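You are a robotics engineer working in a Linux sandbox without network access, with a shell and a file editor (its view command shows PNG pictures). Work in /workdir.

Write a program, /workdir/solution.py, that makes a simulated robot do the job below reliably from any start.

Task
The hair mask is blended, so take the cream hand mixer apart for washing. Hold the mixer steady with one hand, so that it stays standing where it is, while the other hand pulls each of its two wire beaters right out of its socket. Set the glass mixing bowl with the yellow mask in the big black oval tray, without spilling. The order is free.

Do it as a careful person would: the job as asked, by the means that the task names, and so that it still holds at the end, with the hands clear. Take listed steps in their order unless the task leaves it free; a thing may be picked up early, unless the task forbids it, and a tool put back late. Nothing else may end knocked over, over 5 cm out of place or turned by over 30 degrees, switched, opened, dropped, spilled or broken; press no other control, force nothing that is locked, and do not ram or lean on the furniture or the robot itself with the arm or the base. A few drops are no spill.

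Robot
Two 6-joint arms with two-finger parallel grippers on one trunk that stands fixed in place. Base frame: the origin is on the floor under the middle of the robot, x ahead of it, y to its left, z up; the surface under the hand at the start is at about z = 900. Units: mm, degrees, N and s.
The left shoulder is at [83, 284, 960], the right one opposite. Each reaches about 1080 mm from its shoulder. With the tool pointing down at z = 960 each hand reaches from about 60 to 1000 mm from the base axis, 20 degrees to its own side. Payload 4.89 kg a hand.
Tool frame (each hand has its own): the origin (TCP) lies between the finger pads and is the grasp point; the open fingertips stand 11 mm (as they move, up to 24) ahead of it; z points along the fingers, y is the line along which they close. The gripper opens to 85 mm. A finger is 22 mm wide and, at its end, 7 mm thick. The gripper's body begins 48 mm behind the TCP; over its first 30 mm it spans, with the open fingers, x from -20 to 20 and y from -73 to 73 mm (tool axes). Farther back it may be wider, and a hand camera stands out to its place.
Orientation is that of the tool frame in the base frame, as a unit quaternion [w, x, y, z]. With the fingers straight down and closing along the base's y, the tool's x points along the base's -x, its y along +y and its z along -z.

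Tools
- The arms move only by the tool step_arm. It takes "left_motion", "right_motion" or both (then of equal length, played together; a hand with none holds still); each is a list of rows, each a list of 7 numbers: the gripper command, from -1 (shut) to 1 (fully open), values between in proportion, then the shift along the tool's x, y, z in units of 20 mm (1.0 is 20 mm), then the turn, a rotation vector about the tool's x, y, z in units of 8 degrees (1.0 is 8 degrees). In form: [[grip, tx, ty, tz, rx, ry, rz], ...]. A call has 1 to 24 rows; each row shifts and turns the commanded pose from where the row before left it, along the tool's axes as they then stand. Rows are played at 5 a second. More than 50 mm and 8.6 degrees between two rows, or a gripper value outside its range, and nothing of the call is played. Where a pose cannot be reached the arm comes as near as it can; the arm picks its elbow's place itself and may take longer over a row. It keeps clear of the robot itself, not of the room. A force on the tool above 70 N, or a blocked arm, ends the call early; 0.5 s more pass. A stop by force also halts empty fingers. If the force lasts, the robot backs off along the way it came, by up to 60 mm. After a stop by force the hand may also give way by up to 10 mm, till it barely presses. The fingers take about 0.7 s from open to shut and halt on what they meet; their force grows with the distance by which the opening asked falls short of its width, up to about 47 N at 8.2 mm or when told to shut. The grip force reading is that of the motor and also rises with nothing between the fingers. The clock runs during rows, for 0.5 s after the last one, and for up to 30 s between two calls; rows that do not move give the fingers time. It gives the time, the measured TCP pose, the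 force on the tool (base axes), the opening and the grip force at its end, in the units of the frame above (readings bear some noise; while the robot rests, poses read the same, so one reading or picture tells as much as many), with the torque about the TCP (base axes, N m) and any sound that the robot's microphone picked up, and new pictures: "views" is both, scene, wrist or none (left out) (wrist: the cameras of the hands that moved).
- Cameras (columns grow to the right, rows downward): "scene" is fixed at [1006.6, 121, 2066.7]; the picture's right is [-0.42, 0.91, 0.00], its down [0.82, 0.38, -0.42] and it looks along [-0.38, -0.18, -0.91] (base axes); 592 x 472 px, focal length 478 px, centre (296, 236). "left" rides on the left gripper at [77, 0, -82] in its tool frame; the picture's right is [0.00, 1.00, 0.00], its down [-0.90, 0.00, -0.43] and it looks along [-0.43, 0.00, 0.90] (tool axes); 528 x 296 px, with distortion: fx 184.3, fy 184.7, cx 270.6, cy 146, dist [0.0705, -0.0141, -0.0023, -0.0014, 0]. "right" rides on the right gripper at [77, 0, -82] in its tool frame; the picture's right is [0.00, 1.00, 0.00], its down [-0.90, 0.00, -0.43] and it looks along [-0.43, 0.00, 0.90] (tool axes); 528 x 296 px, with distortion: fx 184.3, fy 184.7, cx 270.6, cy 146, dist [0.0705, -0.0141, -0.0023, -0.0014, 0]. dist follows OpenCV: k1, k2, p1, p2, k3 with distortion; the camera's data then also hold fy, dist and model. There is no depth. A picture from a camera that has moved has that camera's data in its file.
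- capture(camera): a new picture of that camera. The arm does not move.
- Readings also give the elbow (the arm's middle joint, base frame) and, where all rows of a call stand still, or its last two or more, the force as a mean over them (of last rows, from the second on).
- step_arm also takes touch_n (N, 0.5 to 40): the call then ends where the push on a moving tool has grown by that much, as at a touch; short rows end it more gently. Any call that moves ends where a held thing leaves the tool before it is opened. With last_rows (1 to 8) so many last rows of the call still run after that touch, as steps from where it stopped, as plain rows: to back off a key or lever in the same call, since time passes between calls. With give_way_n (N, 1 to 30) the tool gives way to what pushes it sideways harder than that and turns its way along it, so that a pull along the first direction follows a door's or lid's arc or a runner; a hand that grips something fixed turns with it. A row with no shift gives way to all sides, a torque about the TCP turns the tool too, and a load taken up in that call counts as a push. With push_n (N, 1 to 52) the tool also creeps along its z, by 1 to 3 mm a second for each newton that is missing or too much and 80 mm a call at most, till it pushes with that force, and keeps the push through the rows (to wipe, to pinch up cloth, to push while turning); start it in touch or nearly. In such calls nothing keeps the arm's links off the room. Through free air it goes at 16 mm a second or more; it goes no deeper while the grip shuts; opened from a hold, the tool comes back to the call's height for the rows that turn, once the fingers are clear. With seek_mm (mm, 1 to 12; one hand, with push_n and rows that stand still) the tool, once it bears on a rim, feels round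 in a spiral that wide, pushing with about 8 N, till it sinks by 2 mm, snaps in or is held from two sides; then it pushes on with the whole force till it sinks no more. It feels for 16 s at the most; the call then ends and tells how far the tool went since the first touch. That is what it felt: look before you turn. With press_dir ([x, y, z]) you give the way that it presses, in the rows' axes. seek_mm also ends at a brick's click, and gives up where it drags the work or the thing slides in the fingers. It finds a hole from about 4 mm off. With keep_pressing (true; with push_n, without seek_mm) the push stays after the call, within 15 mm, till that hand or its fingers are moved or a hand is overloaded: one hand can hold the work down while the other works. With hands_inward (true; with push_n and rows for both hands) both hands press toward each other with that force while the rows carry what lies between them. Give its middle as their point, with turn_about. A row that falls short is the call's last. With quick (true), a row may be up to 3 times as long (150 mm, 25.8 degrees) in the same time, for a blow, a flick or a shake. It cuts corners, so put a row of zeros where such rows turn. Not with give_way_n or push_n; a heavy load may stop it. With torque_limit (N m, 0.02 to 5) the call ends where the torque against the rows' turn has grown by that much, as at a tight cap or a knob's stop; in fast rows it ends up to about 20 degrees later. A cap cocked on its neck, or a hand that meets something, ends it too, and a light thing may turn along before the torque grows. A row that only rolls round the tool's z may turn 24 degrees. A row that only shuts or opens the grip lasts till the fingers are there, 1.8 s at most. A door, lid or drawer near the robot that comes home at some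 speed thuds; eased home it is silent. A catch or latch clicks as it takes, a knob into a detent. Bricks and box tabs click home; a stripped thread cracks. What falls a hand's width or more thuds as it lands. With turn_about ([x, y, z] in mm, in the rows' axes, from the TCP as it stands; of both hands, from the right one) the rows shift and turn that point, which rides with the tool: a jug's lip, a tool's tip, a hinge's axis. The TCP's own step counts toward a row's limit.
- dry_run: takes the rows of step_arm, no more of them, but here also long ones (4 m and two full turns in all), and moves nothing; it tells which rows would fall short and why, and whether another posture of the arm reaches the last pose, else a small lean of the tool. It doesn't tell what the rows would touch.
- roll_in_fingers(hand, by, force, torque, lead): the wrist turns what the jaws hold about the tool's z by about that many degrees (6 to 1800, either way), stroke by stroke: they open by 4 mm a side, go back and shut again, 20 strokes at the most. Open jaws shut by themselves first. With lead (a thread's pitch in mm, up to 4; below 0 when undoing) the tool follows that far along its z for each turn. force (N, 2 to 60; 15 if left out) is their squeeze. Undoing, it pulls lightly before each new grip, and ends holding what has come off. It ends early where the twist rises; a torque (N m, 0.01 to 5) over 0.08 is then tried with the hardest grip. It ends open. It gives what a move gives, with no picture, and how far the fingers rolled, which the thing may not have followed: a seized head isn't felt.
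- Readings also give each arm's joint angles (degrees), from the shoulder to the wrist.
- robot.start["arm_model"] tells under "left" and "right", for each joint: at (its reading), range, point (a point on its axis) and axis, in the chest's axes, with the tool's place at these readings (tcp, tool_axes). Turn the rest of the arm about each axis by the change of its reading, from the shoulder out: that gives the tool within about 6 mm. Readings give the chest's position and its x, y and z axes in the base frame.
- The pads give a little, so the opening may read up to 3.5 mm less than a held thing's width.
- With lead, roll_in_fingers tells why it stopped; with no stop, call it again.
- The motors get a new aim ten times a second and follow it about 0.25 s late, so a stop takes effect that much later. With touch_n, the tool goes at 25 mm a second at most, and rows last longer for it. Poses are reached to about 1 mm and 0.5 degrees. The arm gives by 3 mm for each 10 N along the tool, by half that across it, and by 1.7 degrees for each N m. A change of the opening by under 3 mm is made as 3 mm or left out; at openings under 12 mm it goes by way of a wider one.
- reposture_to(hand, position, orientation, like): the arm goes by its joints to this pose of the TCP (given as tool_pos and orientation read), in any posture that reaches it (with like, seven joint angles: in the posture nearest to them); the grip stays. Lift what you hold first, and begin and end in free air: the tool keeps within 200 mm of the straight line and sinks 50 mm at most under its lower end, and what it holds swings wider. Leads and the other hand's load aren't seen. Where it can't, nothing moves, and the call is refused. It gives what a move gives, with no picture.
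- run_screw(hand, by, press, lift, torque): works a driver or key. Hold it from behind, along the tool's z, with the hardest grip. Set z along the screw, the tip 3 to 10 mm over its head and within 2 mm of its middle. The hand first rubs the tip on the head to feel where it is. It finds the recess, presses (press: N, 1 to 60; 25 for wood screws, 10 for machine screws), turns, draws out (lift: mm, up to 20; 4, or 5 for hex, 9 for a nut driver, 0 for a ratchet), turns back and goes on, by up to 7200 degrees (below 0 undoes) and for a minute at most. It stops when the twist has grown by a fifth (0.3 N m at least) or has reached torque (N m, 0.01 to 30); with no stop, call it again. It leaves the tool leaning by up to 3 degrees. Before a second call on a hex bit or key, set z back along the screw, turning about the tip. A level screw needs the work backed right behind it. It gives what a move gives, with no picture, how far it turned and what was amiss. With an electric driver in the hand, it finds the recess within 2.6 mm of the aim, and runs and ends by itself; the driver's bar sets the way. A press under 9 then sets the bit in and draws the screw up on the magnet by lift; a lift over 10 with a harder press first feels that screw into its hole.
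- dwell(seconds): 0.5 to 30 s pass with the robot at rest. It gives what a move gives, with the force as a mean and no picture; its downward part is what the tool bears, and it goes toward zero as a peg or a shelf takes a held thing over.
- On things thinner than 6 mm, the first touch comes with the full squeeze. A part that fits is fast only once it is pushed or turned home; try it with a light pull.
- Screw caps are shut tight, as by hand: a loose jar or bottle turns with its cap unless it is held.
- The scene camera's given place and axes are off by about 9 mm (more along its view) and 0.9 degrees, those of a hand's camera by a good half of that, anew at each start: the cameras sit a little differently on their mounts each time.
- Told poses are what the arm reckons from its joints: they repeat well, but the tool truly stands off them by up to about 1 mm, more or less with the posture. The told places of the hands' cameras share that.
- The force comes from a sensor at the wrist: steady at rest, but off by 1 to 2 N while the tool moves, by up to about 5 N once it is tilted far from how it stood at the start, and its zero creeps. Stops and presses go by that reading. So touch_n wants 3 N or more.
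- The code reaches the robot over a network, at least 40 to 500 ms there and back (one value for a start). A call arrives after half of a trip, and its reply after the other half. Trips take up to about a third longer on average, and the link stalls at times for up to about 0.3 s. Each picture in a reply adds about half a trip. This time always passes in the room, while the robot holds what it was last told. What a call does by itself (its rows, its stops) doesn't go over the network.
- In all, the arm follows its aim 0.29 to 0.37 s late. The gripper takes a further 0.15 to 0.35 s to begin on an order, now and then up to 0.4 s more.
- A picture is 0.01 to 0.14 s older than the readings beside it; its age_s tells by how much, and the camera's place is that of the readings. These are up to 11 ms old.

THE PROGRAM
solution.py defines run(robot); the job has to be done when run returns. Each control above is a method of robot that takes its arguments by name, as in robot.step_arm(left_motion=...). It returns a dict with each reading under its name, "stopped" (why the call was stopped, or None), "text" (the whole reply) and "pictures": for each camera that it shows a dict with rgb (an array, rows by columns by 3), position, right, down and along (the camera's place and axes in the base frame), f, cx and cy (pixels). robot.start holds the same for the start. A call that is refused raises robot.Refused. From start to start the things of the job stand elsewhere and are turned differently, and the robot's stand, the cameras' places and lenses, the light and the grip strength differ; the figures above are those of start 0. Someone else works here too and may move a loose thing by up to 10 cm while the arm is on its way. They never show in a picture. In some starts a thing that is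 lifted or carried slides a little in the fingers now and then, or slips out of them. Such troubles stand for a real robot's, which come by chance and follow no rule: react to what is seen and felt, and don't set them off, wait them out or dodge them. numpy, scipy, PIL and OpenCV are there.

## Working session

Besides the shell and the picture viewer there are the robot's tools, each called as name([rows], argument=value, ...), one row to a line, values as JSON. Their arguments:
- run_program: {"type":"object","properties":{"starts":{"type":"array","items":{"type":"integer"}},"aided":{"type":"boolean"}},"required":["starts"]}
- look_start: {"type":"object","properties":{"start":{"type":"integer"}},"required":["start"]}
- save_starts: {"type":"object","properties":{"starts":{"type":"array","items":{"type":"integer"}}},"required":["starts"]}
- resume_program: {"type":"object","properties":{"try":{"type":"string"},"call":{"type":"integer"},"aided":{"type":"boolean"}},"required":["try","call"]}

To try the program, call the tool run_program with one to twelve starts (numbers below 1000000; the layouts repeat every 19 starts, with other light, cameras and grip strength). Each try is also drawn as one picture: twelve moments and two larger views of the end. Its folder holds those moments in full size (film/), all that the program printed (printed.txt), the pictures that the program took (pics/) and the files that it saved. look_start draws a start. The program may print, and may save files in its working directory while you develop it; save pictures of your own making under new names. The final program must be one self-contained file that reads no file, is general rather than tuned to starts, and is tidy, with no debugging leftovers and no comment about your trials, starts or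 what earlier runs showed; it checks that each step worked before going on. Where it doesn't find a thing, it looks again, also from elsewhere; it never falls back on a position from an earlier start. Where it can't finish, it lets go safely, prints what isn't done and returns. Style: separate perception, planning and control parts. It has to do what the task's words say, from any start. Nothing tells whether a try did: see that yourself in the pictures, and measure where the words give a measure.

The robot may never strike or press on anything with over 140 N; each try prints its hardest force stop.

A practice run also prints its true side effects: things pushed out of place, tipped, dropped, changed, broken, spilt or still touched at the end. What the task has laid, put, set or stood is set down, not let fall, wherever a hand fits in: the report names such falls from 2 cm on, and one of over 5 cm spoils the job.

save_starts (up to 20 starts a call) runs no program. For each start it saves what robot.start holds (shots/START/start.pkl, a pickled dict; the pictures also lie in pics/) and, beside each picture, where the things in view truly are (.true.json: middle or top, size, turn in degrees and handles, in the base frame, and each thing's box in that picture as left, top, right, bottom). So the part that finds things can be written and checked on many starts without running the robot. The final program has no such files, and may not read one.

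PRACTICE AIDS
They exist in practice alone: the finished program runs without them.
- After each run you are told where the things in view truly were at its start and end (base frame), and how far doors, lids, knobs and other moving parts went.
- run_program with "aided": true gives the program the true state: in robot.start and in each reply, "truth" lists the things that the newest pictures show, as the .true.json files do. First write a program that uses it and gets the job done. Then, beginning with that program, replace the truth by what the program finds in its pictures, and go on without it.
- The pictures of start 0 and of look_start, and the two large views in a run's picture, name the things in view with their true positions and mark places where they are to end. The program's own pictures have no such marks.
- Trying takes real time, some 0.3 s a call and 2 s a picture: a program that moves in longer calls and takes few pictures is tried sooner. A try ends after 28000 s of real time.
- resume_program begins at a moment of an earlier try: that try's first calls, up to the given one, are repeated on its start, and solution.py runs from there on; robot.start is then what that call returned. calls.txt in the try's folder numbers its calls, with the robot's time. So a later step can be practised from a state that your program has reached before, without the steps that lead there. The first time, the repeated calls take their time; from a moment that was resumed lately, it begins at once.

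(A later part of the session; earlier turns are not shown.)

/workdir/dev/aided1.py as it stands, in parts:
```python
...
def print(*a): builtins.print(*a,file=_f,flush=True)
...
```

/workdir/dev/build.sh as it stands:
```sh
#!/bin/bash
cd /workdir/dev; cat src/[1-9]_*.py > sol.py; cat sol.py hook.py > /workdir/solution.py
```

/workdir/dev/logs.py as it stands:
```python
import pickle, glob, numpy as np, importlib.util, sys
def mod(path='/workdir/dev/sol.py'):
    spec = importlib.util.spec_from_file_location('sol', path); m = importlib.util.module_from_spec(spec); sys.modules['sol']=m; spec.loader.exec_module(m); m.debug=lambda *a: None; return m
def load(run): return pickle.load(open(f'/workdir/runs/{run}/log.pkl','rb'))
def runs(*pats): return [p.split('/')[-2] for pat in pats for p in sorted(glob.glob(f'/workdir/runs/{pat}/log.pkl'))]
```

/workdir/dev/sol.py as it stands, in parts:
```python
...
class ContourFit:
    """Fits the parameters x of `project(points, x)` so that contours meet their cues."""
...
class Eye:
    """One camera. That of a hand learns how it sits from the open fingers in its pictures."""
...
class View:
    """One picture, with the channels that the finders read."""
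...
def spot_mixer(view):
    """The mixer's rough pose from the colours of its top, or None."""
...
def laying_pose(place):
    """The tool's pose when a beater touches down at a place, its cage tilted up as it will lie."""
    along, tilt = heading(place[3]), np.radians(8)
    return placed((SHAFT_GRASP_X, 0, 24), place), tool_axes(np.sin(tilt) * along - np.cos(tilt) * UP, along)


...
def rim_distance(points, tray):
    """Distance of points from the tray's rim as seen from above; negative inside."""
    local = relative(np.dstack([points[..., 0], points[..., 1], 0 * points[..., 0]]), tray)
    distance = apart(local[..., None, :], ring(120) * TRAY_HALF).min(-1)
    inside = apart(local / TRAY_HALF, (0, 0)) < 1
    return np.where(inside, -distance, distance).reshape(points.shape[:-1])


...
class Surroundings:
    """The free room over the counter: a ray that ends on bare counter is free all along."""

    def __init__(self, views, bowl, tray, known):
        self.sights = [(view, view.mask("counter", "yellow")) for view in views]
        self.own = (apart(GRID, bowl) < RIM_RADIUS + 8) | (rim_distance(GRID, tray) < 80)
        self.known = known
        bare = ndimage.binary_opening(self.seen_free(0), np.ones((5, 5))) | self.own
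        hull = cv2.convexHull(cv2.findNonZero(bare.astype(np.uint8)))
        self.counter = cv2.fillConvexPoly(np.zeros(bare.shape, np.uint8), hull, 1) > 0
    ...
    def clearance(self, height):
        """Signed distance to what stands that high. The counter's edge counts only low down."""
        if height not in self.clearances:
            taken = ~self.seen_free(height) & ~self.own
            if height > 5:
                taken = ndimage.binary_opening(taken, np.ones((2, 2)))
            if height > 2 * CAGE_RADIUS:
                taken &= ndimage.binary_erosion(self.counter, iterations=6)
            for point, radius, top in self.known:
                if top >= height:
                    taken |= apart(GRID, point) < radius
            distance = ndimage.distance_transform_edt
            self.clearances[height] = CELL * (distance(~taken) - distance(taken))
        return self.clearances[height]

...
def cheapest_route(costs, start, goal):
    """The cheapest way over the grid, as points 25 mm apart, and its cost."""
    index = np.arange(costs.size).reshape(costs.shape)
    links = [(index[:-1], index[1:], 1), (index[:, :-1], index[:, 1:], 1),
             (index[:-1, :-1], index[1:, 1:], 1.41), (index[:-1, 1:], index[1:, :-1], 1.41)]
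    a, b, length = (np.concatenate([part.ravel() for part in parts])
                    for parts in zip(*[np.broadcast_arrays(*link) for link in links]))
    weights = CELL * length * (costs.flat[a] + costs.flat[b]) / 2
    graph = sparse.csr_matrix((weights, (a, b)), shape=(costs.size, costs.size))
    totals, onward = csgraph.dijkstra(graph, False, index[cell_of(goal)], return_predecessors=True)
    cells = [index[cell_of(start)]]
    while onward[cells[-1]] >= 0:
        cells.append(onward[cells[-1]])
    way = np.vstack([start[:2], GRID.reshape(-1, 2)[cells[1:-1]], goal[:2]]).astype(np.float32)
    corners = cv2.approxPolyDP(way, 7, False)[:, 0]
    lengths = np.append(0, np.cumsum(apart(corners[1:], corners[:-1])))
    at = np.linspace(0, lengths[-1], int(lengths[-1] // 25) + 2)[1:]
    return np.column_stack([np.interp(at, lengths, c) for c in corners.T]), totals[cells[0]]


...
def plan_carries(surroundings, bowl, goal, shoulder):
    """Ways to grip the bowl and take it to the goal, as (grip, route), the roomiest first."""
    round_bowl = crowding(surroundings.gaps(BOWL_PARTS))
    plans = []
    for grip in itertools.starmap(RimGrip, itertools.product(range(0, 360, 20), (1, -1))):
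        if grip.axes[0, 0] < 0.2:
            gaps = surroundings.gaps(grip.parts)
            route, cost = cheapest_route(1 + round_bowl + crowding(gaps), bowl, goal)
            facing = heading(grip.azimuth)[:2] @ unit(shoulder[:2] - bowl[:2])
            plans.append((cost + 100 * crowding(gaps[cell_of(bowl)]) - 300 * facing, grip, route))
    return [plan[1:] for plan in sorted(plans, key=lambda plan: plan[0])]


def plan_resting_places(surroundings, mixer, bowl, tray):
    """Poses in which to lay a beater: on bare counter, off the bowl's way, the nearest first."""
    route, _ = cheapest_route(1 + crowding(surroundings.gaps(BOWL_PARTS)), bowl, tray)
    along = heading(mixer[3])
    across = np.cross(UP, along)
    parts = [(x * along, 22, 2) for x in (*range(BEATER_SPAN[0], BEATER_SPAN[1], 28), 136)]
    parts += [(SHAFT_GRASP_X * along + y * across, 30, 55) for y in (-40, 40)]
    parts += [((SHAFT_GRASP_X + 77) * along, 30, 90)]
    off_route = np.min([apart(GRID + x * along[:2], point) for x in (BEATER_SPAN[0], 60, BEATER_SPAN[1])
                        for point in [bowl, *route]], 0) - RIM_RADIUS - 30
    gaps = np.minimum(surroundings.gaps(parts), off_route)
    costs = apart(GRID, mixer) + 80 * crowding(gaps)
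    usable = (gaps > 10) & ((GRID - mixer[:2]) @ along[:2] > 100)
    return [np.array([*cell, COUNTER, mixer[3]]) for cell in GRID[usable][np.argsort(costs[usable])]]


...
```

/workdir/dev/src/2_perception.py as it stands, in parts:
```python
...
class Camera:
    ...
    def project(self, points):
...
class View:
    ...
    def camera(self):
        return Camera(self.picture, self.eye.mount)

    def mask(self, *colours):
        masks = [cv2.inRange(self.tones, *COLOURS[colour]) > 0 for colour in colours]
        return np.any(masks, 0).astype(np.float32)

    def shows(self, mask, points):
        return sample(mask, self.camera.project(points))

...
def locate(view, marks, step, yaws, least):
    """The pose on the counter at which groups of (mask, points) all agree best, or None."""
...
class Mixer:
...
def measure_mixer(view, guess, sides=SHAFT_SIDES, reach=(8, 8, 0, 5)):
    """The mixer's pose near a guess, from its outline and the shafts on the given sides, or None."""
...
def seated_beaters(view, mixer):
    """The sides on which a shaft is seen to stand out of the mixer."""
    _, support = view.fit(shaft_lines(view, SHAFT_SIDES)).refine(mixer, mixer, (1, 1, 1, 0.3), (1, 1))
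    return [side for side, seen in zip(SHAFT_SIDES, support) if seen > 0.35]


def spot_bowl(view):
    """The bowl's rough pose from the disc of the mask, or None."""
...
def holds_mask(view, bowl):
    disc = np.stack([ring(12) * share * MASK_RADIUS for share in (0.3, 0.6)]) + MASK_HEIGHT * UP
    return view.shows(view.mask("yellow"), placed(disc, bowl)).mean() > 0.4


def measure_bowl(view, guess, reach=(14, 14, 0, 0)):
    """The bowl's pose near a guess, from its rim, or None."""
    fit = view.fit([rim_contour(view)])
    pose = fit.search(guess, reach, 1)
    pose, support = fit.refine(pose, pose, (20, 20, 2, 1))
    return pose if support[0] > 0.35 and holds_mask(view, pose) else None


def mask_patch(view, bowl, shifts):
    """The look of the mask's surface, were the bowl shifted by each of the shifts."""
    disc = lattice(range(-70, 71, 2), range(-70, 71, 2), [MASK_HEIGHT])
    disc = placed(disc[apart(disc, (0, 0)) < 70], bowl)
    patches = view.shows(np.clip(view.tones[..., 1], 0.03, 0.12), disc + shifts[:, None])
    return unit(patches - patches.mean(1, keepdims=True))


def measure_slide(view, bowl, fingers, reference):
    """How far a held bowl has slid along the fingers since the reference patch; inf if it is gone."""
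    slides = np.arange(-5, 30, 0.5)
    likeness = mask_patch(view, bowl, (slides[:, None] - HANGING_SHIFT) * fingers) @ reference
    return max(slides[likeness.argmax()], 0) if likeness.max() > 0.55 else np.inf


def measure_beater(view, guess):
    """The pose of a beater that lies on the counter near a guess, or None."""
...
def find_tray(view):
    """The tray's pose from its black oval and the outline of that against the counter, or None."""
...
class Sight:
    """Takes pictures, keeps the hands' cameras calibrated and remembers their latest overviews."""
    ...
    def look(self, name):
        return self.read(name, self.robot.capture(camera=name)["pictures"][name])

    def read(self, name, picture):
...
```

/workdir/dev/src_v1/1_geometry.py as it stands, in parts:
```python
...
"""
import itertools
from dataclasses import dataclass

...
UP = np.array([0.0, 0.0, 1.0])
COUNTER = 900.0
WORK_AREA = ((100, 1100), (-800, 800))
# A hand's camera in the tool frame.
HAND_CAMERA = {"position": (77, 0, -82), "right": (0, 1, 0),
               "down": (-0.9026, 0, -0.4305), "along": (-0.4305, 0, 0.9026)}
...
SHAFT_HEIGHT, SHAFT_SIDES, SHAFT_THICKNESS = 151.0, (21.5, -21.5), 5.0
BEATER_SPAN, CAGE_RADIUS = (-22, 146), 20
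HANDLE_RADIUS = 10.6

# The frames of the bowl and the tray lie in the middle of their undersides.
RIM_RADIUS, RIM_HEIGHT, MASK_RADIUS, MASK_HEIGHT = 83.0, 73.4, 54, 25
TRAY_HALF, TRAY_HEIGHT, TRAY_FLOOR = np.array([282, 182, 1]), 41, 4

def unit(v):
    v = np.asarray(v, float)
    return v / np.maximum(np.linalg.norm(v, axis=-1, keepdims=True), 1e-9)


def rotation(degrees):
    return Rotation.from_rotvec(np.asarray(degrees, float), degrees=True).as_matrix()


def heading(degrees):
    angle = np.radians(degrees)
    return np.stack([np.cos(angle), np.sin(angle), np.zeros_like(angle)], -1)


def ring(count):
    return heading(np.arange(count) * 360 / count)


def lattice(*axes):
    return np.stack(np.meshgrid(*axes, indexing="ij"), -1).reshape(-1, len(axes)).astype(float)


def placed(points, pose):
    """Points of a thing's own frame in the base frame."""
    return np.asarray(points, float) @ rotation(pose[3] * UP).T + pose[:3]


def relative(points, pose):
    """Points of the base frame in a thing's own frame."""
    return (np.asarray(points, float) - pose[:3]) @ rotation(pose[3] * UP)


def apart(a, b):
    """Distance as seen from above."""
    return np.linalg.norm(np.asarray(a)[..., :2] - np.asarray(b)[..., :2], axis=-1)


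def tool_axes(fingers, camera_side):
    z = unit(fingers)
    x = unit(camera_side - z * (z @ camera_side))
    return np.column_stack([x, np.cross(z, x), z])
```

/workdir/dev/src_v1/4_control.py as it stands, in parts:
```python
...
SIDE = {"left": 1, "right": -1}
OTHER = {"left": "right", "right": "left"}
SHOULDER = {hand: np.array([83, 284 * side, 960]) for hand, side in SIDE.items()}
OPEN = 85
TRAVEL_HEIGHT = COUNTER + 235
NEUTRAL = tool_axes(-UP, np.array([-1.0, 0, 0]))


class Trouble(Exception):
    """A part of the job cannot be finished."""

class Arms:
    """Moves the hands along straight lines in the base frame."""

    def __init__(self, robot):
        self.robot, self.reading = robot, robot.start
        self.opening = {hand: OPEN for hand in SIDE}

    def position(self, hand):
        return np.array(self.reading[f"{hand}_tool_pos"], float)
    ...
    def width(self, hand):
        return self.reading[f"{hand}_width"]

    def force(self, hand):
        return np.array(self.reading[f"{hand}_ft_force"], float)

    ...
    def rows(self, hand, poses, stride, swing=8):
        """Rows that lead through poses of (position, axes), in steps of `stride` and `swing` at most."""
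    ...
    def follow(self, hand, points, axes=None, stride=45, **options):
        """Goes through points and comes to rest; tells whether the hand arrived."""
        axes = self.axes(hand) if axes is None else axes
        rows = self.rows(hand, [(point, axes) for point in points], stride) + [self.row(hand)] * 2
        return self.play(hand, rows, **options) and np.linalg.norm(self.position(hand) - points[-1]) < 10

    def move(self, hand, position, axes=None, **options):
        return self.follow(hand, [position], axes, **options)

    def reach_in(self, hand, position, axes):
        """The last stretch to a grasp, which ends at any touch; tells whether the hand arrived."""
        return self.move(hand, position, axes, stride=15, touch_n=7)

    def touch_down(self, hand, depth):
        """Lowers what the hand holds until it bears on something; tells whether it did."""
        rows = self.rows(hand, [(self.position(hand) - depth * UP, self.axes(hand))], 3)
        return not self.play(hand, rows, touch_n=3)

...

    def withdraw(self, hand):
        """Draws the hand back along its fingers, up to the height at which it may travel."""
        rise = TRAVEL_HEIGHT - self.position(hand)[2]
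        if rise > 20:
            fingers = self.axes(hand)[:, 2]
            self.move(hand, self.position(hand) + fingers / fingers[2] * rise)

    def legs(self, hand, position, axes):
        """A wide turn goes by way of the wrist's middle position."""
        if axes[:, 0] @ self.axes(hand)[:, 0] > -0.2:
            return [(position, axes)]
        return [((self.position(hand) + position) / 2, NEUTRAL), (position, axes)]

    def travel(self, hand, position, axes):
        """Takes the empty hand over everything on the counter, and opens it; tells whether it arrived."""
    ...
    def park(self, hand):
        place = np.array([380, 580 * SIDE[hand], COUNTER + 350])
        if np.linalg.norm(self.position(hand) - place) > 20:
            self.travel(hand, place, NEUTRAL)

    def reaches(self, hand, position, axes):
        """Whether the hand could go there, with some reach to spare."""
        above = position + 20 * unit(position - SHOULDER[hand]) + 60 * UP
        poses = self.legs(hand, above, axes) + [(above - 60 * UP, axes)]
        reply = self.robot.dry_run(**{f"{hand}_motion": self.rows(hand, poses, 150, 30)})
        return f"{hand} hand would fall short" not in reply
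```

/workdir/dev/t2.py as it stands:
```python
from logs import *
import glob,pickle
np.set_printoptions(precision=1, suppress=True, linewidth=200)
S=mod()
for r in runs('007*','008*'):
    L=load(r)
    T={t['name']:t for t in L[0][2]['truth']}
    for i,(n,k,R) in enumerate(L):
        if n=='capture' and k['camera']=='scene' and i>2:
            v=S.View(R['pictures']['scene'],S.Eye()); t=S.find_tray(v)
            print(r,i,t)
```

```bash
cd /workdir/dev; cat > src/3_planning.py <<'EOF'
# ======================================================================================
# Planning
# ======================================================================================

CELL = 10
GRID = np.stack(np.meshgrid(*[np.arange(*span, CELL) for span in WORK_AREA], indexing="ij"), -1)

HANDLE_GRASP = (-92, 0, SHAFT_HEIGHT + 4)
SHAFT_GRASP_X, SHAFT_DEPTH = 55, 9
RIM_GRASP_RADIUS, RIM_GRASP_HEIGHT, RIM_GRASP_TILT = 78.5, 65, 23
CARRY_GAP, RIM_GAP = 15, 13

# A moving thing is a list of parts: discs of (offset, radius, least height of what they would hit).
# An obstacle is an upright cylinder of (place, radius, height).
BOWL_PARTS = [(np.zeros(3), 62, 20), (np.zeros(3), RIM_RADIUS, 55)]


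def viewpoint(place, distance):
    """A tool pose, fingers down, whose camera has a place of the counter in clear view."""
    offset = distance * unit((-0.24, 0, 1)) + HAND_CAMERA["position"]
    return np.append(place[:2], COUNTER) - NEUTRAL @ offset, NEUTRAL


def handle_grasp(mixer):
    return placed(HANDLE_GRASP, mixer), tool_axes(-UP, -heading(mixer[3]))


def shaft_grasp(mixer, side):
    return (placed((SHAFT_GRASP_X, side, SHAFT_HEIGHT + SHAFT_DEPTH), mixer),
            tool_axes(-UP, heading(mixer[3])))


def laying_pose(place):
    """The tool's pose when a beater touches down at a place, its cage tilted up as it will lie."""
    along, tilt = heading(place[3]), np.radians(8)
    fingers = np.sin(tilt) * along - np.cos(tilt) * UP
    return placed((SHAFT_GRASP_X, 0, 24), place), tool_axes(fingers, along)


@dataclass
class RimGrip:
    """A pinch on the bowl's wall: where round the rim, and to which side the camera stands."""
    azimuth: float
    turn: int

    @property
    def axes(self):
        out, tilt = heading(self.azimuth), np.radians(RIM_GRASP_TILT)
        return tool_axes(-np.sin(tilt) * out - np.cos(tilt) * UP, self.turn * np.cross(out, UP))

    @property
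    def offset(self):
        return RIM_GRASP_RADIUS * heading(self.azimuth) + RIM_GRASP_HEIGHT * UP

    @property
    def parts(self):
        """The outer finger, the gripper and the camera, with offsets from the bowl."""
        out, side = heading(self.azimuth), self.axes[:, 0]
        return [(92 * out, 22, 30), (125 * out, 45, 80), (111 * out + 77 * side, 28, 115)]


def rim_distance(points, tray):
    """Distance of points from the tray's rim as seen from above; negative inside."""
    local = (points[..., :2] - tray[:2]) @ rotation(tray[3] * UP)[:2, :2]
    distance = apart(local[..., None, :], ring(120) * TRAY_HALF).min(-1)
    return np.where(apart(local / TRAY_HALF[:2], (0, 0)) < 1, -distance, distance)


def standing_pose(point, tray):
    """The pose of the bowl when it is set down at a point, on the counter or in the tray."""
    return np.array([*point[:2], COUNTER + TRAY_FLOOR * (rim_distance(point, tray) < 0), 0])


def sits_in_tray(bowl, tray):
    return apart(relative(bowl[:3], tray) / TRAY_HALF, (0, 0)) < 0.3


def mixer_obstacles(mixer):
    """The body, the handle, and the cord, which runs from the handle's end back to the wall."""
    body = [(placed((x, 0, 0), mixer), radius, MIXER_HEIGHT)
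            for x, radius in ((-33, 45), (-80, 20), (-115, 25))]
    return body + [(body[-1][0] + (x, 0, 0), 20, MIXER_HEIGHT) for x in range(20, 700, 20)]


def beater_obstacles(poses, height=2 * CAGE_RADIUS):
    return [(placed((x, 0, 0), pose), CAGE_RADIUS, height)
            for pose in poses for x in np.linspace(*BEATER_SPAN, 12)]


class Surroundings:
    """The free room over the counter: a ray that ends on bare counter is free all along."""

    def __init__(self, views, bowl, tray):
        self.sights = [(view, view.mask("counter", "yellow")) for view in views]
        self.own = (apart(GRID, bowl) < RIM_RADIUS + 8) | (rim_distance(GRID, tray) < 80)
        bare = ndimage.binary_opening(self.seen_free(0), np.ones((5, 5))) | self.own
        hull = cv2.convexHull(cv2.findNonZero(bare.astype(np.uint8)))
        self.counter = cv2.fillConvexPoly(np.zeros(bare.shape, np.uint8), hull, 1) > 0
        self.obstacles, self.clearances = [], {}

    def including(self, obstacles):
        """The same surroundings with more obstacles in them."""
        fuller = copy.copy(self)
        fuller.obstacles, fuller.clearances = self.obstacles + obstacles, {}
        return fuller

    def seen_free(self, height):
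        points = np.dstack([GRID, np.full(GRID.shape[:2], COUNTER + height)])
        return np.max([view.shows(mask, points) for view, mask in self.sights], 0) > 0.5

    def clearance(self, height):
        """Signed distance to what stands that high. The counter's edge counts only low down."""
        if height not in self.clearances:
            taken = ~self.seen_free(height) & ~self.own
            if height > 5:
                taken = ndimage.binary_opening(taken, np.ones((2, 2)))
            if height > 2 * CAGE_RADIUS:
                taken &= ndimage.binary_erosion(self.counter, iterations=6)
            for place, radius, top in self.obstacles:
                if top >= height:
                    taken |= apart(GRID, place) < radius
            distance = ndimage.distance_transform_edt
            self.clearances[height] = CELL * (distance(~taken) - distance(taken))
        return self.clearances[height]

    def gaps(self, parts):
        """For each cell, the least gap round the parts of a thing that is set there."""
        return np.min([ndimage.shift(self.clearance(height), -offset[:2] / CELL, order=1,
                                     mode="nearest") - radius
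                       for offset, radius, height in parts], 0)


def cell_of(points):
    cells = np.round((points[..., :2] - GRID[0, 0]) / CELL).astype(int)
    return tuple(np.clip(cells, 0, np.subtract(GRID.shape[:2], 1)).T)


def crowding(gaps):
    return (np.maximum(45 - gaps, 0) / 10) ** 2


def cheapest_route(costs, start, goal):
    """The cheapest way over the grid, as points 25 mm apart, and its cost."""
    index = np.arange(costs.size).reshape(costs.shape)
    links = [(index[:-1], index[1:], 1), (index[:, :-1], index[:, 1:], 1),
             (index[:-1, :-1], index[1:, 1:], 1.41), (index[:-1, 1:], index[1:, :-1], 1.41)]
    a, b, length = (np.concatenate([part.ravel() for part in parts])
                    for parts in zip(*[np.broadcast_arrays(*link) for link in links]))
    weights = CELL * length * (costs.flat[a] + costs.flat[b]) / 2
    graph = sparse.csr_matrix((weights, (a, b)), shape=(costs.size, costs.size))
    totals, onward = csgraph.dijkstra(graph, False, index[cell_of(goal)], return_predecessors=True)
    cells = [index[cell_of(start)]]
    while onward[cells[-1]] >= 0:
        cells.append(onward[cells[-1]])
    way = np.vstack([start[:2], GRID.reshape(-1, 2)[cells[1:-1]], goal[:2]]).astype(np.float32)
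    corners = cv2.approxPolyDP(way, 5, False)[:, 0]
    lengths = np.append(0, np.cumsum(apart(corners[1:], corners[:-1])))
    at = np.linspace(0, lengths[-1], int(lengths[-1] // 25) + 2)
    return np.column_stack([np.interp(at, lengths, c) for c in corners.T]), totals[cells[0]]


def plan_carries(surroundings, bowl, goal, shoulder):
    """Ways to grip the bowl and take it to the goal, as (grip, route), the roomiest first."""
    round_bowl = crowding(surroundings.gaps(BOWL_PARTS))
    plans = []
    for grip in itertools.starmap(RimGrip, itertools.product(range(0, 360, 20), (1, -1))):
        if grip.axes[0, 0] < 0.2:
            round_hand = crowding(surroundings.gaps(grip.parts))
            route, cost = cheapest_route(1 + round_bowl + round_hand, bowl, goal)
            facing = heading(grip.azimuth)[:2] @ unit(shoulder[:2] - bowl[:2])
            plans.append((cost + 100 * round_hand[cell_of(bowl)] - 300 * facing, grip, route))
    return [plan[1:] for plan in sorted(plans, key=lambda plan: plan[0])]


def carry_legs(surroundings, route, tray):
    """Places of the bowl's underside, in legs that end low: it goes high only where it has to."""
    high, low = TRAY_HEIGHT + RIM_GAP, TRAY_FLOOR + CARRY_GAP
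    heights = np.interp(rim_distance(route, tray), (-130, -95, 95, 130), (low, high, high, CARRY_GAP))
    for part, lift in zip(BOWL_PARTS, (high, MIXER_HEIGHT + CARRY_GAP)):
        blocked = surroundings.gaps([part])[cell_of(route)] < -5
        heights = np.maximum(heights, lift * ndimage.binary_dilation(blocked))
    ends = [1]
    for i in range(2, len(route)):
        if heights[i - 1] <= low and (i - ends[-1] >= 7 or heights[i] > low):
            ends.append(i)
    return np.split(np.column_stack([route, COUNTER + heights]), ends)


def plan_resting_places(surroundings, mixer, bowl, tray):
    """Poses in which to lay a beater: on bare counter, off the bowl's way, the nearest first."""
    route, _ = cheapest_route(1 + crowding(surroundings.gaps(BOWL_PARTS)), bowl, tray)
    sockets = [np.append(placed((0, side, 0), mixer.pose), mixer.pose[3]) for side in mixer.seated]
    kept_clear = [(bowl, RIM_RADIUS, RIM_HEIGHT), *beater_obstacles(sockets, MIXER_HEIGHT)]
    kept_clear += [(point, RIM_RADIUS + 10, 2) for point in route]
    along = heading(mixer.pose[3])
    parts = [(x * along, CAGE_RADIUS, 2) for x in np.linspace(*BEATER_SPAN, 7)]
    parts += [(SHAFT_GRASP_X * along + y * np.cross(UP, along), 30, 55) for y in (-43, 43)]
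    parts += [((SHAFT_GRASP_X + HAND_CAMERA["position"][0]) * along, 30, 90)]
    gaps = surroundings.including(kept_clear).gaps(parts)
    costs = apart(GRID, mixer.pose) + 80 * crowding(gaps)
    usable = (gaps > 10) & ((GRID - mixer.pose[:2]) @ along[:2] > 100)
    cells = GRID[usable][np.argsort(costs[usable])]
    return [np.array([*cell, COUNTER, mixer.pose[3]]) for cell in cells[:200:5]]


EOF
python - <<'EOF'
p='/workdir/dev/src/1_geometry.py'; s=open(p).read()
s=s.replace("import itertools\n","import copy\nimport itertools\n")
s=s.replace("HANDLE_RADIUS = 10.6\n","HANDLE_RADIUS, MIXER_HEIGHT = 10.6, 181\n")
s=s.replace("TRAY_HALF, TRAY_HEIGHT","HANGING_SHIFT = 3  # the bowl tips a little when it hangs from its rim, which looks like a rise\nTRAY_HALF, TRAY_HEIGHT",1)
s=s.rstrip()+'''


NEUTRAL = tool_axes(-UP, np.array([-1.0, 0, 0]))  # fingers down, wrist in the middle of its range


'''
open(p,'w').write(s)
p='/workdir/dev/src/4_control.py'; s=open(p).read()
s=s.replace("NEUTRAL = tool_axes(-UP, np.array([-1.0, 0, 0]))\n","")
a=s.index("    def withdraw"); b=s.index("    def legs")
s=s[:a]+'''    def holds_something(self, hand):
        return self.opening[hand] == 0 and self.width(hand) > 1.5

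    def withdraw(self, hand):
        if self.position(hand)[2] < TRAVEL_HEIGHT - 20:
            self.move(hand, drawn_back(self.position(hand), self.axes(hand)))

'''+s[b:]
a=s.index("    def reaches")
s=s[:a]+'''    def reaches(self, hand, points, axes):
        """Whether the hand could come down to the points and follow them, with reach to spare."""
        first, *others = [point + 15 * unit(point - SHOULDER[hand])
                          for point in (drawn_back(points[0], axes), *points)]
        poses = self.legs(hand, first, axes) + [(point, axes) for point in others]
        reply = self.robot.dry_run(**{f"{hand}_motion": self.rows(hand, poses, 400, 60)})
        return f"{hand} hand would fall short" not in reply


'''
s=s.replace('''class Arms:''','''def drawn_back(position, axes):
    """Where a hand comes to the height at which it may travel, going back along its fingers."""
    return position + axes[:, 2] / axes[2, 2] * (TRAVEL_HEIGHT - position[2])


class Arms:''')
open(p,'w').write(s)
EOF
cat > src/5_job.py <<'EOF'
# ======================================================================================
# The job
# ======================================================================================

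HANDLE_OPENING, SHAFT_OPENING, RIM_OPENING = 55, 28, 36
SLIDE_LIMIT = 8


class Job:
    def __init__(self, robot):
        self.arms = Arms(robot)
        self.sight = Sight(robot, self.arms.width)
        self.lifting = set()  # the hands that have taken something into the air
        self.mixer = self.bowl = self.tray = None
        self.laid = []

    # ---- Finding things ----

    def look_from(self, hand, position, axes):
        self.arms.travel(hand, position, axes)
        return self.sight.look(hand)

    def overview(self, hand, place):
        return self.look_from(hand, *viewpoint(place, 420))

    def lookouts(self, last_seen):
        """Views in which to search, from the handy ones to a sweep of the whole counter."""
        yield self.sight.look("scene")
        for hand in SIDE:
            self.arms.park(hand)
        yield self.sight.look("scene")
        sweep = list(lattice((450, 700), (-450, -150, 150, 450)))
        for place in sweep if last_seen is None else [last_seen, *sweep]:
            hand = nearer_hand(place)
            view = self.overview(hand, place)
            self.arms.park(hand)
            yield view

    def search(self, finder, name, last_seen=None):
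        for view in self.lookouts(last_seen):
            pose = finder(view)
            if pose is not None:
                return pose
        raise Trouble(f"the {name} was not found")

    def home_in(self, hand, name, guess, lookout, spot, measure):
        """Looks from the lookout that goes with a thing's pose, until it is seen where expected."""
        for _ in range(6):
            view = self.look_from(hand, *lookout(guess))
            rough = spot(view)
            pose = None if rough is None else measure(view, rough)
            if pose is None:
                guess = self.search(spot, name, guess)
            elif view.eye.calibrated and apart(pose, guess) < 25:
                return pose, view
            else:
                guess = pose
        raise Trouble(f"the {name} could not be measured")

    def inspect_mixer(self, hand):
        """Measures the mixer from above its handle; gives the sides on which it sees a beater."""
        def lookout(pose):
            position, axes = handle_grasp(pose)
            return position + 90 * UP, axes

        self.mixer.pose, view = self.home_in(hand, "mixer", self.mixer.pose, lookout,
                                             spot_mixer, measure_mixer)
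        return seated_beaters(view, self.mixer.pose)

    def inspect_bowl(self, hand):
        def lookout(pose):
            return viewpoint(pose[:2] + 60 * unit(SHOULDER[hand][:2] - pose[:2]), 400)

        def measure(view, rough):
            return measure_bowl(view, standing_pose(rough, self.tray))

        self.bowl, _ = self.home_in(hand, "bowl", self.bowl, lookout, spot_bowl, measure)

    def surroundings(self):
        obstacles = beater_obstacles(self.laid)
        if self.mixer is not None:
            obstacles += mixer_obstacles(self.mixer.pose)
        return Surroundings(self.sight.overviews, self.bowl, self.tray).including(obstacles)

    # ---- The beaters ----

    def take_out_beaters(self):
        self.mixer = Mixer(self.search(spot_mixer, "mixer"), list(SHAFT_SIDES))
        self.bowl = self.search(spot_bowl, "bowl")
        self.tray = self.search(find_tray, "tray")
        holder = "right" if heading(self.mixer.pose[3])[1] > 0 else "left"
        puller = OTHER[holder]
        self.survey_resting_area(puller)
        self.inspect_mixer(holder)
        for _ in range(4):
            if self.hold_mixer(holder):
                while self.mixer.seated and self.move_beater(puller):
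                    self.survey_resting_area(puller)
            self.arms.park(puller)
            self.let_go(holder, HANDLE_OPENING)
            self.mixer.seated = self.inspect_mixer(holder)
            if not self.mixer.seated:
                return
        raise Trouble("a beater is still in its socket")

    def survey_resting_area(self, hand):
        """Looks over the counter beyond the beaters' tips, and at what lies there."""
        view = self.overview(hand, placed((300, 100 * SIDE[hand], 0), self.mixer.pose))
        bowl = spot_bowl(view)
        if bowl is not None:
            self.bowl = bowl
        if self.laid:
            beater = measure_beater(view, self.laid[-1])
            if beater is not None:
                self.laid[-1] = beater

    def hold_mixer(self, hand):
        position, axes = handle_grasp(self.mixer.pose)
        self.arms.move(hand, position + 90 * UP, axes)
        self.arms.grip(hand, HANDLE_OPENING)
        self.arms.move(hand, position + 60 * UP, axes)
        return (self.arms.reach_in(hand, position, axes)
                and abs(self.arms.grip(hand, 0) - 2 * HANDLE_RADIUS) < 5)

    def move_beater(self, hand):
        """Pulls out the beater that is nearer to a resting place and lays it there."""
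        place = self.choose_resting_place(hand)
        side = min(self.mixer.seated, key=lambda y: apart(placed((0, y, 0), self.mixer.pose), place))
        pulled = self.grasp_shaft(hand, side) and self.pull(hand)
        if pulled:
            self.mixer.seated.remove(side)
            self.lower_beater(hand, place)
        self.let_go(hand, SHAFT_OPENING)
        return pulled

    def choose_resting_place(self, hand):
        for place in plan_resting_places(self.surroundings(), self.mixer, self.bowl, self.tray):
            position, axes = laying_pose(place)
            if self.arms.reaches(hand, [position], axes):
                return place
        raise Trouble("there is no free place for a beater")

    def grasp_shaft(self, hand, side):
        """Aims by both hands' measurements of the mixer, and pinches the shaft from above."""
        position, axes = shaft_grasp(self.mixer.pose, side)
        view = self.look_from(hand, position + 75 * UP, axes)
        pose = measure_mixer(view, self.mixer.pose, self.mixer.seated, reach=(4, 4, 0, 1))
        if pose is not None and view.eye.calibrated and apart(pose, self.mixer.pose) < 7:
            position = (position + 2 * shaft_grasp(pose, side)[0]) / 3
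        self.arms.grip(hand, SHAFT_OPENING)
        self.arms.move(hand, position + 50 * UP, axes)
        return (self.arms.reach_in(hand, position, axes)
                and abs(self.arms.grip(hand, 0) - SHAFT_THICKNESS) < 3)

    def pull(self, hand):
        """Draws the beater along its shaft until it hangs free; tells whether it does."""
        along, at_rest = self.arms.axes(hand)[:, 0], self.arms.force(hand)
        for stroke in (56, 16, 16):
            goal = self.arms.position(hand) + stroke * along
            if not (self.arms.move(hand, goal, stride=4) and self.arms.holds_something(hand)):
                return False
            if abs((self.arms.force(hand) - at_rest) @ along) < 4:
                self.lifting.add(hand)
                return True
        return False

    def lower_beater(self, hand, place):
        position, axes = laying_pose(place)
        if self.arms.move(hand, np.append(position[:2], self.arms.position(hand)[2]), axes):
            self.arms.move(hand, position + 16 * UP, axes, stride=25)
        if self.arms.holds_something(hand):
            self.laid.append(place)
        else:
            print("A beater slipped out of the fingers after it had come out of its socket.")

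    # ---- The bowl ----

    def put_bowl_in_tray(self):
        self.bowl = self.search(spot_bowl, "bowl") if self.bowl is None else self.bowl
        for _ in range(10):
            self.tray = self.search(find_tray, "tray", self.tray)
            carrier = nearer_hand(self.tray)
            self.inspect_bowl(carrier)
            if sits_in_tray(self.bowl, self.tray):
                return
            self.overview(carrier, (self.bowl[:2] + self.tray[:2]) / 2 - (200, 0))
            hand, grip, legs = self.choose_carry(carrier)
            self.arms.park(OTHER[hand])
            if self.grasp_bowl(hand, grip):
                self.carry_bowl(hand, grip, legs)
            self.let_go(hand, RIM_OPENING)
            self.arms.park(hand)
        raise Trouble("the bowl could not be brought into the tray")

    def choose_carry(self, carrier):
        """The hand, its grip and the legs; a bowl beyond the carrier's reach is first brought nearer."""
        surroundings, goal = self.surroundings(), self.tray
        for hand in (carrier, OTHER[carrier]):
            plans = plan_carries(surroundings, self.bowl, goal, SHOULDER[hand])
            for grip, route in plans:
                legs = carry_legs(surroundings, route, self.tray)
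                stops = [self.bowl[:3], *(leg[-1] for leg in legs)]
                if self.arms.reaches(hand, stops + grip.offset, grip.axes):
                    return hand, grip, legs
            goal = plans[0][1][:9][-1]
        raise Trouble("the bowl is out of reach")

    def grasp_bowl(self, hand, grip):
        """Closes in on the rim, measuring it twice on the way, and pinches it."""
        fingers = grip.axes[:, 2]
        if not self.arms.travel(hand, drawn_back(self.bowl[:3] + grip.offset, grip.axes), grip.axes):
            return False
        self.arms.grip(hand, RIM_OPENING)
        for go, distance in ((self.arms.move, 70), (self.arms.reach_in, 0)):
            pose = measure_bowl(self.sight.look(hand), self.bowl, reach=(8, 8, 0, 0))
            if pose is None or not go(hand, pose[:3] + grip.offset - distance * fingers, grip.axes):
                return False
            self.bowl = pose
        return holds_mask(self.sight.look(hand), self.bowl) and 1.5 < self.arms.grip(hand, 0) < 10

    def carry_bowl(self, hand, grip, legs):
        """Carries the bowl leg by leg; stops where it has slid or where the tray has been moved."""
        def hanging():
            return np.append(self.arms.position(hand) - grip.offset, 0)

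        reference = mask_patch(self.sight.look(hand), hanging(), np.zeros((1, 3)))[0]
        self.lifting.add(hand)
        slide = 0
        for leg in legs:
            high = leg[:, 2].max() > COUNTER + TRAY_HEIGHT
            if slide > SLIDE_LIMIT or (high and self.tray_has_moved()):
                break
            start = self.arms.position(hand)
            if not self.arms.follow(hand, leg + grip.offset + slide * UP, grip.axes, stride=28):
                if high and self.arms.bears_weight(hand):
                    self.arms.move(hand, np.append(start[:2], self.arms.position(hand)[2]), stride=28)
                break
            slide = measure_slide(self.sight.look(hand), hanging(), grip.axes[:, 2], reference)
        self.bowl = standing_pose(hanging(), self.tray)

    def tray_has_moved(self):
        tray = find_tray(self.sight.look("scene"))
        return tray is not None and apart(tray, self.tray) > 25

    # ---- Letting go ----

    def let_go(self, hand, opening):
        """Sets down what the hand has in the air, opens the fingers and draws them back."""
        if hand in self.lifting and self.arms.holds_something(hand):
            self.arms.touch_down(hand, self.arms.position(hand)[2] - COUNTER - 15)
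        self.lifting.discard(hand)
        if self.arms.width(hand) < opening - 3:
            self.arms.grip(hand, opening)
        self.arms.withdraw(hand)

    def stand_down(self):
        for hand in SIDE:
            self.let_go(hand, self.arms.width(hand) + 25 if self.arms.opening[hand] == 0 else 0)
        for hand in SIDE:
            self.arms.park(hand)

    def check_mixer(self):
        if self.mixer is not None:
            pose = self.search(spot_mixer, "standing mixer", self.mixer.pose)
            if apart(pose, self.mixer.pose) > 45 or heading(pose[3]) @ heading(self.mixer.pose[3]) < 0.9:
                raise Trouble("it has been pushed or turned")


def run(robot):
    job = Job(robot)
    for name, part in [("take the beaters out", job.take_out_beaters),
                       ("set the bowl in the tray", job.put_bowl_in_tray),
                       ("leave the mixer where it stood", job.check_mixer)]:
        try:
            part()
        except (Trouble, robot.Refused) as reason:
            print(f"Not done: {name} ({reason}).")
            job.stand_down()
        if part != job.take_out_beaters:
            job.stand_down()
EOF
```

```text
(no output)
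```

```bash
cd /workdir/dev; python - <<'EOF'
p='src/5_job.py'; s=open(p).read()
s=s.replace("self.let_go(holder, HANDLE_OPENING)","self.let_go(holder)").replace("self.let_go(hand, SHAFT_OPENING)","self.let_go(hand)").replace("self.let_go(hand, RIM_OPENING)","self.let_go(hand)")
s=s.replace('''    def let_go(self, hand, opening):''','''    def let_go(self, hand):''')
s=s.replace('''        if self.arms.width(hand) < opening - 3:
            self.arms.grip(hand, opening)
''','''        if self.arms.opening[hand] == 0:
            self.arms.grip(hand, min(self.arms.width(hand) + 27, OPEN))
''')
s=s.replace("self.let_go(hand, self.arms.width(hand) + 25 if self.arms.opening[hand] == 0 else 0)","self.let_go(hand)")
s=s.replace('''            if not self.arms.follow(hand, leg + grip.offset + slide * UP, grip.axes, stride=28):
                if high and self.arms.bears_weight(hand):
                    self.arms.move(hand, np.append(start[:2], self.arms.position(hand)[2]), stride=28)
                break
            slide = measure_slide(self.sight.look(hand), hanging(), grip.axes[:, 2], reference)
''','''            arrived = self.arms.follow(hand, leg + grip.offset + slide * UP, grip.axes, stride=28)
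            slide = measure_slide(self.sight.look(hand), hanging(), grip.axes[:, 2], reference)
            if not arrived:
                if high and slide <= SLIDE_LIMIT:
                    self.arms.move_level(hand, start, stride=28)
                break
''')
s=s.replace("if self.arms.move(hand, np.append(position[:2], self.arms.position(hand)[2]), axes):","if self.arms.move_level(hand, position, axes):")
s=s.replace('''                stops = [self.bowl[:3], *(leg[-1] for leg in legs)]
''','''                stops = np.array([self.bowl[:3], *(leg[-1] for leg in legs)])
''')
s=s.replace('''            job.stand_down()
        if part != job.take_out_beaters:
            job.stand_down()
''','''        job.stand_down()
''')
open(p,'w').write(s)
p='src/4_control.py'; s=open(p).read()
s=s.replace('''    def reach_in(''','''    def move_level(self, hand, place, axes=None, **options):
        return self.move(hand, np.append(place[:2], self.position(hand)[2]), axes, **options)

    def reach_in(''')
s=s.replace('''def drawn_back(''','''def nearer_hand(place):
    return "left" if place[1] > 0 else "right"


def drawn_back(''')
open(p,'w').write(s)
EOF
cat > hook.py <<'EOF'


# ---- development only ----
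import pickle as _pickle, traceback as _tb
np.set_printoptions(precision=1, suppress=True, linewidth=200)
_dbg = None
def debug(*a):
    global _dbg
    _dbg = _dbg or open("dbg.txt", "w")
    print(*a, file=_dbg, flush=True)
_sup = []
_refine = ContourFit.refine
def _r(self, *a, **k):
    out = _refine(self, *a, **k); _sup[:] = [round(float(v), 2) for v in out[1]]; return out
ContourFit.refine = _r
def _wrap(name):
    f = globals()[name]
    def g(*a, **k):
        _sup[:] = []; out = f(*a, **k); debug(name, out, _sup or ""); return out
    globals()[name] = g
for _n in "spot_mixer measure_mixer seated_beaters spot_bowl measure_bowl measure_slide measure_beater find_tray".split(): _wrap(_n)
_cal = Eye.calibrate
def _c(self, picture):
    _cal(self, picture); debug("      cal %.2f" % np.mean(_sup))
Eye.calibrate = _c
def _wrapm(name, show=lambda o: o):
    f = getattr(Job, name)
    def g(*a, **k):
        out = f(*a, **k); debug(name, show(out)); return out
    setattr(Job, name, g)
_wrapm("choose_resting_place")
_wrapm("choose_carry", lambda o: (o[0], o[1], [(np.round(l[-1]).astype(int).tolist(), int(l[:, 2].max())) for l in o[2]]))
class _Spy:
    def __init__(s, r): s._r = r; s.start = r.start; s.Refused = r.Refused; s.log = [("start", {}, r.start)]
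    def __getattr__(s, n):
        def call(**k):
            L = getattr(s._r, n)(**k); s.log.append((n, k, L))
            if n == "step_arm":
                for h in ("left", "right"):
                    if h + "_motion" in k:
                        debug("   #%d" % (len(s.log) - 1), h, len(k[h + "_motion"]), "t", L["clock"], L[h + "_tool_pos"], "F", L[h + "_ft_force"], "w", L[h + "_width"], (L["stopped"] or "")[:90])
            elif n == "capture": debug("   #%d" % (len(s.log) - 1), "capture", k["camera"])
            else: debug("   #%d" % (len(s.log) - 1), n, L["text"][:100])
            return L
        return call
_run = run
def run(robot):
    spy = _Spy(robot)
    try: _run(spy)
    finally: _pickle.dump(spy.log, open("log.pkl", "wb"))
EOF
./build.sh; python -m pyflakes sol.py; python t2.py | awk '{print}' | grep -c None; python t2.py | tail -42
cat > t3.py <<'EOF'
from logs import *
import glob,pickle,json
np.set_printoptions(precision=1, suppress=True, linewidth=200)
S=mod()
for s in range(19):
    st=pickle.load(open(f'/workdir/shots/{s}/start.pkl','rb'))
    T={t['name']:t for t in json.load(open(glob.glob(f'/workdir/shots/{s}/pics/*scene.true.json')[0]))} if False else None
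    v=S.View(st['pictures']['scene'],S.Eye()); print(s,S.find_tray(v),S.spot_mixer(v),S.spot_bowl(v))
EOF
python t3.py
```

```text
3
007_start2 3 [ 750.8 -317.1  900.   152. ]
007_start2 48 [ 750.9 -316.8  900.   151.8]
007_start2 74 [ 750.  -316.5  900.   151.8]
007_start2 85 None
007_start7 3 [ 756.6 -319.2  900.   152.9]
007_start7 48 [ 756.4 -319.   900.   152.7]
007_start7 71 [ 756.7 -319.6  900.   153. ]
007_start7 82 [ 756.6 -319.6  900.   152.9]
008_start0 3 [ 827.6 -372.6  900.   150.8]
008_start0 50 [ 827.5 -372.7  900.   151. ]
008_start0 76 [ 826.1 -372.6  900.   151.4]
008_start0 87 [ 827.  -373.3  900.   151.1]
008_start1 3 [ 815.9 -317.5  900.   152.7]
008_start1 48 [ 816.5 -317.7  900.   152.8]
008_start1 71 [ 815.8 -317.3  900.   152.6]
008_start1 82 [ 816.1 -317.3  900.   152.5]
008_start16 3 [ 804.7 -320.6  900.   153.5]
008_start16 48 [ 805.  -320.   900.   152.9]
008_start16 105 [ 804.  -320.7  900.   153.8]
008_start16 116 [ 805.4 -320.5  900.   153.1]
008_start3 3 [ 802.4 -314.4  900.   153.4]
008_start3 48 [ 802.9 -314.8  900.   153.4]
008_start3 77 [ 802.9 -314.4  900.   153.3]
008_start3 88 [ 802.8 -314.4  900.   153.2]
008_start4 3 [ 762.2 -316.1  900.   152.6]
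008_start4 48 [ 762.4 -316.2  900.   152.7]
008_start4 74 [ 761.7 -315.8  900.   152.7]
008_start4 85 None
008_start4 86 None
008_start5 3 [ 808.9 -382.1  900.   152.9]
008_start5 48 [ 808.7 -381.7  900.   152.7]
008_start5 72 [ 808.2 -381.6  900.   152.8]
008_start5 83 [ 808.4 -381.4  900.   152.5]
008_start6 3 [ 748.1 -316.9  900.   152.5]
008_start6 48 [ 747.4 -315.5  900.   151.7]
008_start6 73 [ 747.7 -317.   900.   152.7]
008_start6 84 [ 747.9 -317.2  900.   152.8]
008_start6 85 [ 748.1 -317.3  900.   152.5]
008_start8 3 [ 753.6 -338.4  900.   151.6]
008_start8 48 [ 753.9 -338.5  900.   151.6]
008_start8 72 [ 754.  -338.5  900.   151.5]
008_start8 83 [ 753.7 -338.6  900.   151.5]
0 [ 827.5 -372.7  899.9  150.9] [620.  172.9 900.   90. ] [653.4 279.8 900.    0. ]
1 [ 815.8 -317.5  900.   152.8] [593.5 231.  900.   92.1] [577. 379. 900.   0.]
2 [ 750.8 -317.2  900.   151.9] [547.8 233.4 900.   89.7] [576.1 341.5 900.    0. ]
3 [ 802.3 -314.4  900.   153.5] [580.6 239.8 900.   91.1] [649.8 353.  900.    0. ]
4 [ 762.  -316.1  900.   152.7] [546.  231.3 900.   90.3] [545.1 361.3 900.    0. ]
5 [ 808.9 -382.1  900.   152.8] [599.1 164.7 900.   91.2] [655.8 293.4 900.    0. ]
6 [ 747.9 -316.7  900.   152.4] [541.6 235.2 900.   87.2] [614.5 352.1 900.    0. ]
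7 [ 756.3 -319.4  900.   152.9] [531.9 233.3 900.   94.4] [616.8 357.  900.    0. ]
8 [ 753.7 -338.4  900.   151.6] [544.9 215.1 900.   88.4] [627.3 326.4 900.    0. ]
9 [ 755.6 -300.5  900.   153.3] [538.8 249.  900.   92. ] [550.7 380.4 900.    0. ]
10 [ 752.2 -327.6  900.   152.9] [541.4 222.6 900.   89.5] [586.7 341.2 900.    0. ]
11 [ 760.1 -385.2  900.   152.1] [549.9 163.1 900.   89.2] [488.5 309.2 900.    0. ]
12 [ 771.  -382.1  900.   152.1] [564.1 170.9 900.   91.2] [564.5 286.5 900.    0. ]
13 [ 779.8 -316.8  899.9  152.1] [580. 232. 900.  90.] [612.2 360.  900.    0. ]
14 [ 801.2 -294.3  900.   152. ] [592.  259.8 900.   90. ] [671.5 402.1 900.    0. ]
15 [ 768.7 -336.   900.   152.3] [557.8 219.1 900.   90.9] [573.3 349.2 900.    0. ]
16 [ 804.6 -320.5  900.   153.6] [581.1 227.3 900.   91.7] [602.8 350.4 900.    0. ]
17 [ 757.7 -335.8  900.   152. ] [542.8 221.8 900.   90. ] [564.2 354.4 900.    0. ]
18 [ 767.5 -297.5  899.9  152.1] [552.1 248.8 900.   91.8] [522.1 385.4 900.    0. ]
python3.13: No module named pyflakes
```

```bash
cd /workdir/dev; cat > t4.py <<'EOF'
from logs import *
import cv2
np.set_printoptions(precision=1, suppress=True, linewidth=200)
S=mod()
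tiles=[]
for r,i in [('007_start2',85),('008_start4',85),('008_start6',84)]:
    L=load(r); R=L[i][2]
    v=S.View(R['pictures']['scene'],S.Eye())
    black, counter, oval = v.mask("black"), v.mask("counter"), S.ring(72) * S.TRAY_HALF
    inside = np.vstack([oval[::3] * share for share in (0.75, 0.9)])
    marks = [(black, inside + 20 * S.UP), (counter, oval[::2] * 1.16 + 20 * S.UP)]
    g=S.locate(v, marks, 14, range(0, 180, 10), 0.3); print(g)
    im=R['pictures']['scene']['rgb'].copy()
    m=np.dstack([black*255,counter*128,0*black]).astype(np.uint8)
    for p in v.camera.project(S.placed(oval+36*S.UP,g)): cv2.circle(m,tuple(int(x) for x in p),1,(255,255,255),-1)
    tiles.append(np.vstack([im,m]))
cv2.imwrite('/tmp/a.png',np.hstack(tiles)[...,::-1])
EOF
python t4.py
```

```text
[ 695. -261.  900.  120.]
[ 702.  -301.6  900.   148. ]
[ 814.  -319.3  900.   156.7]
```

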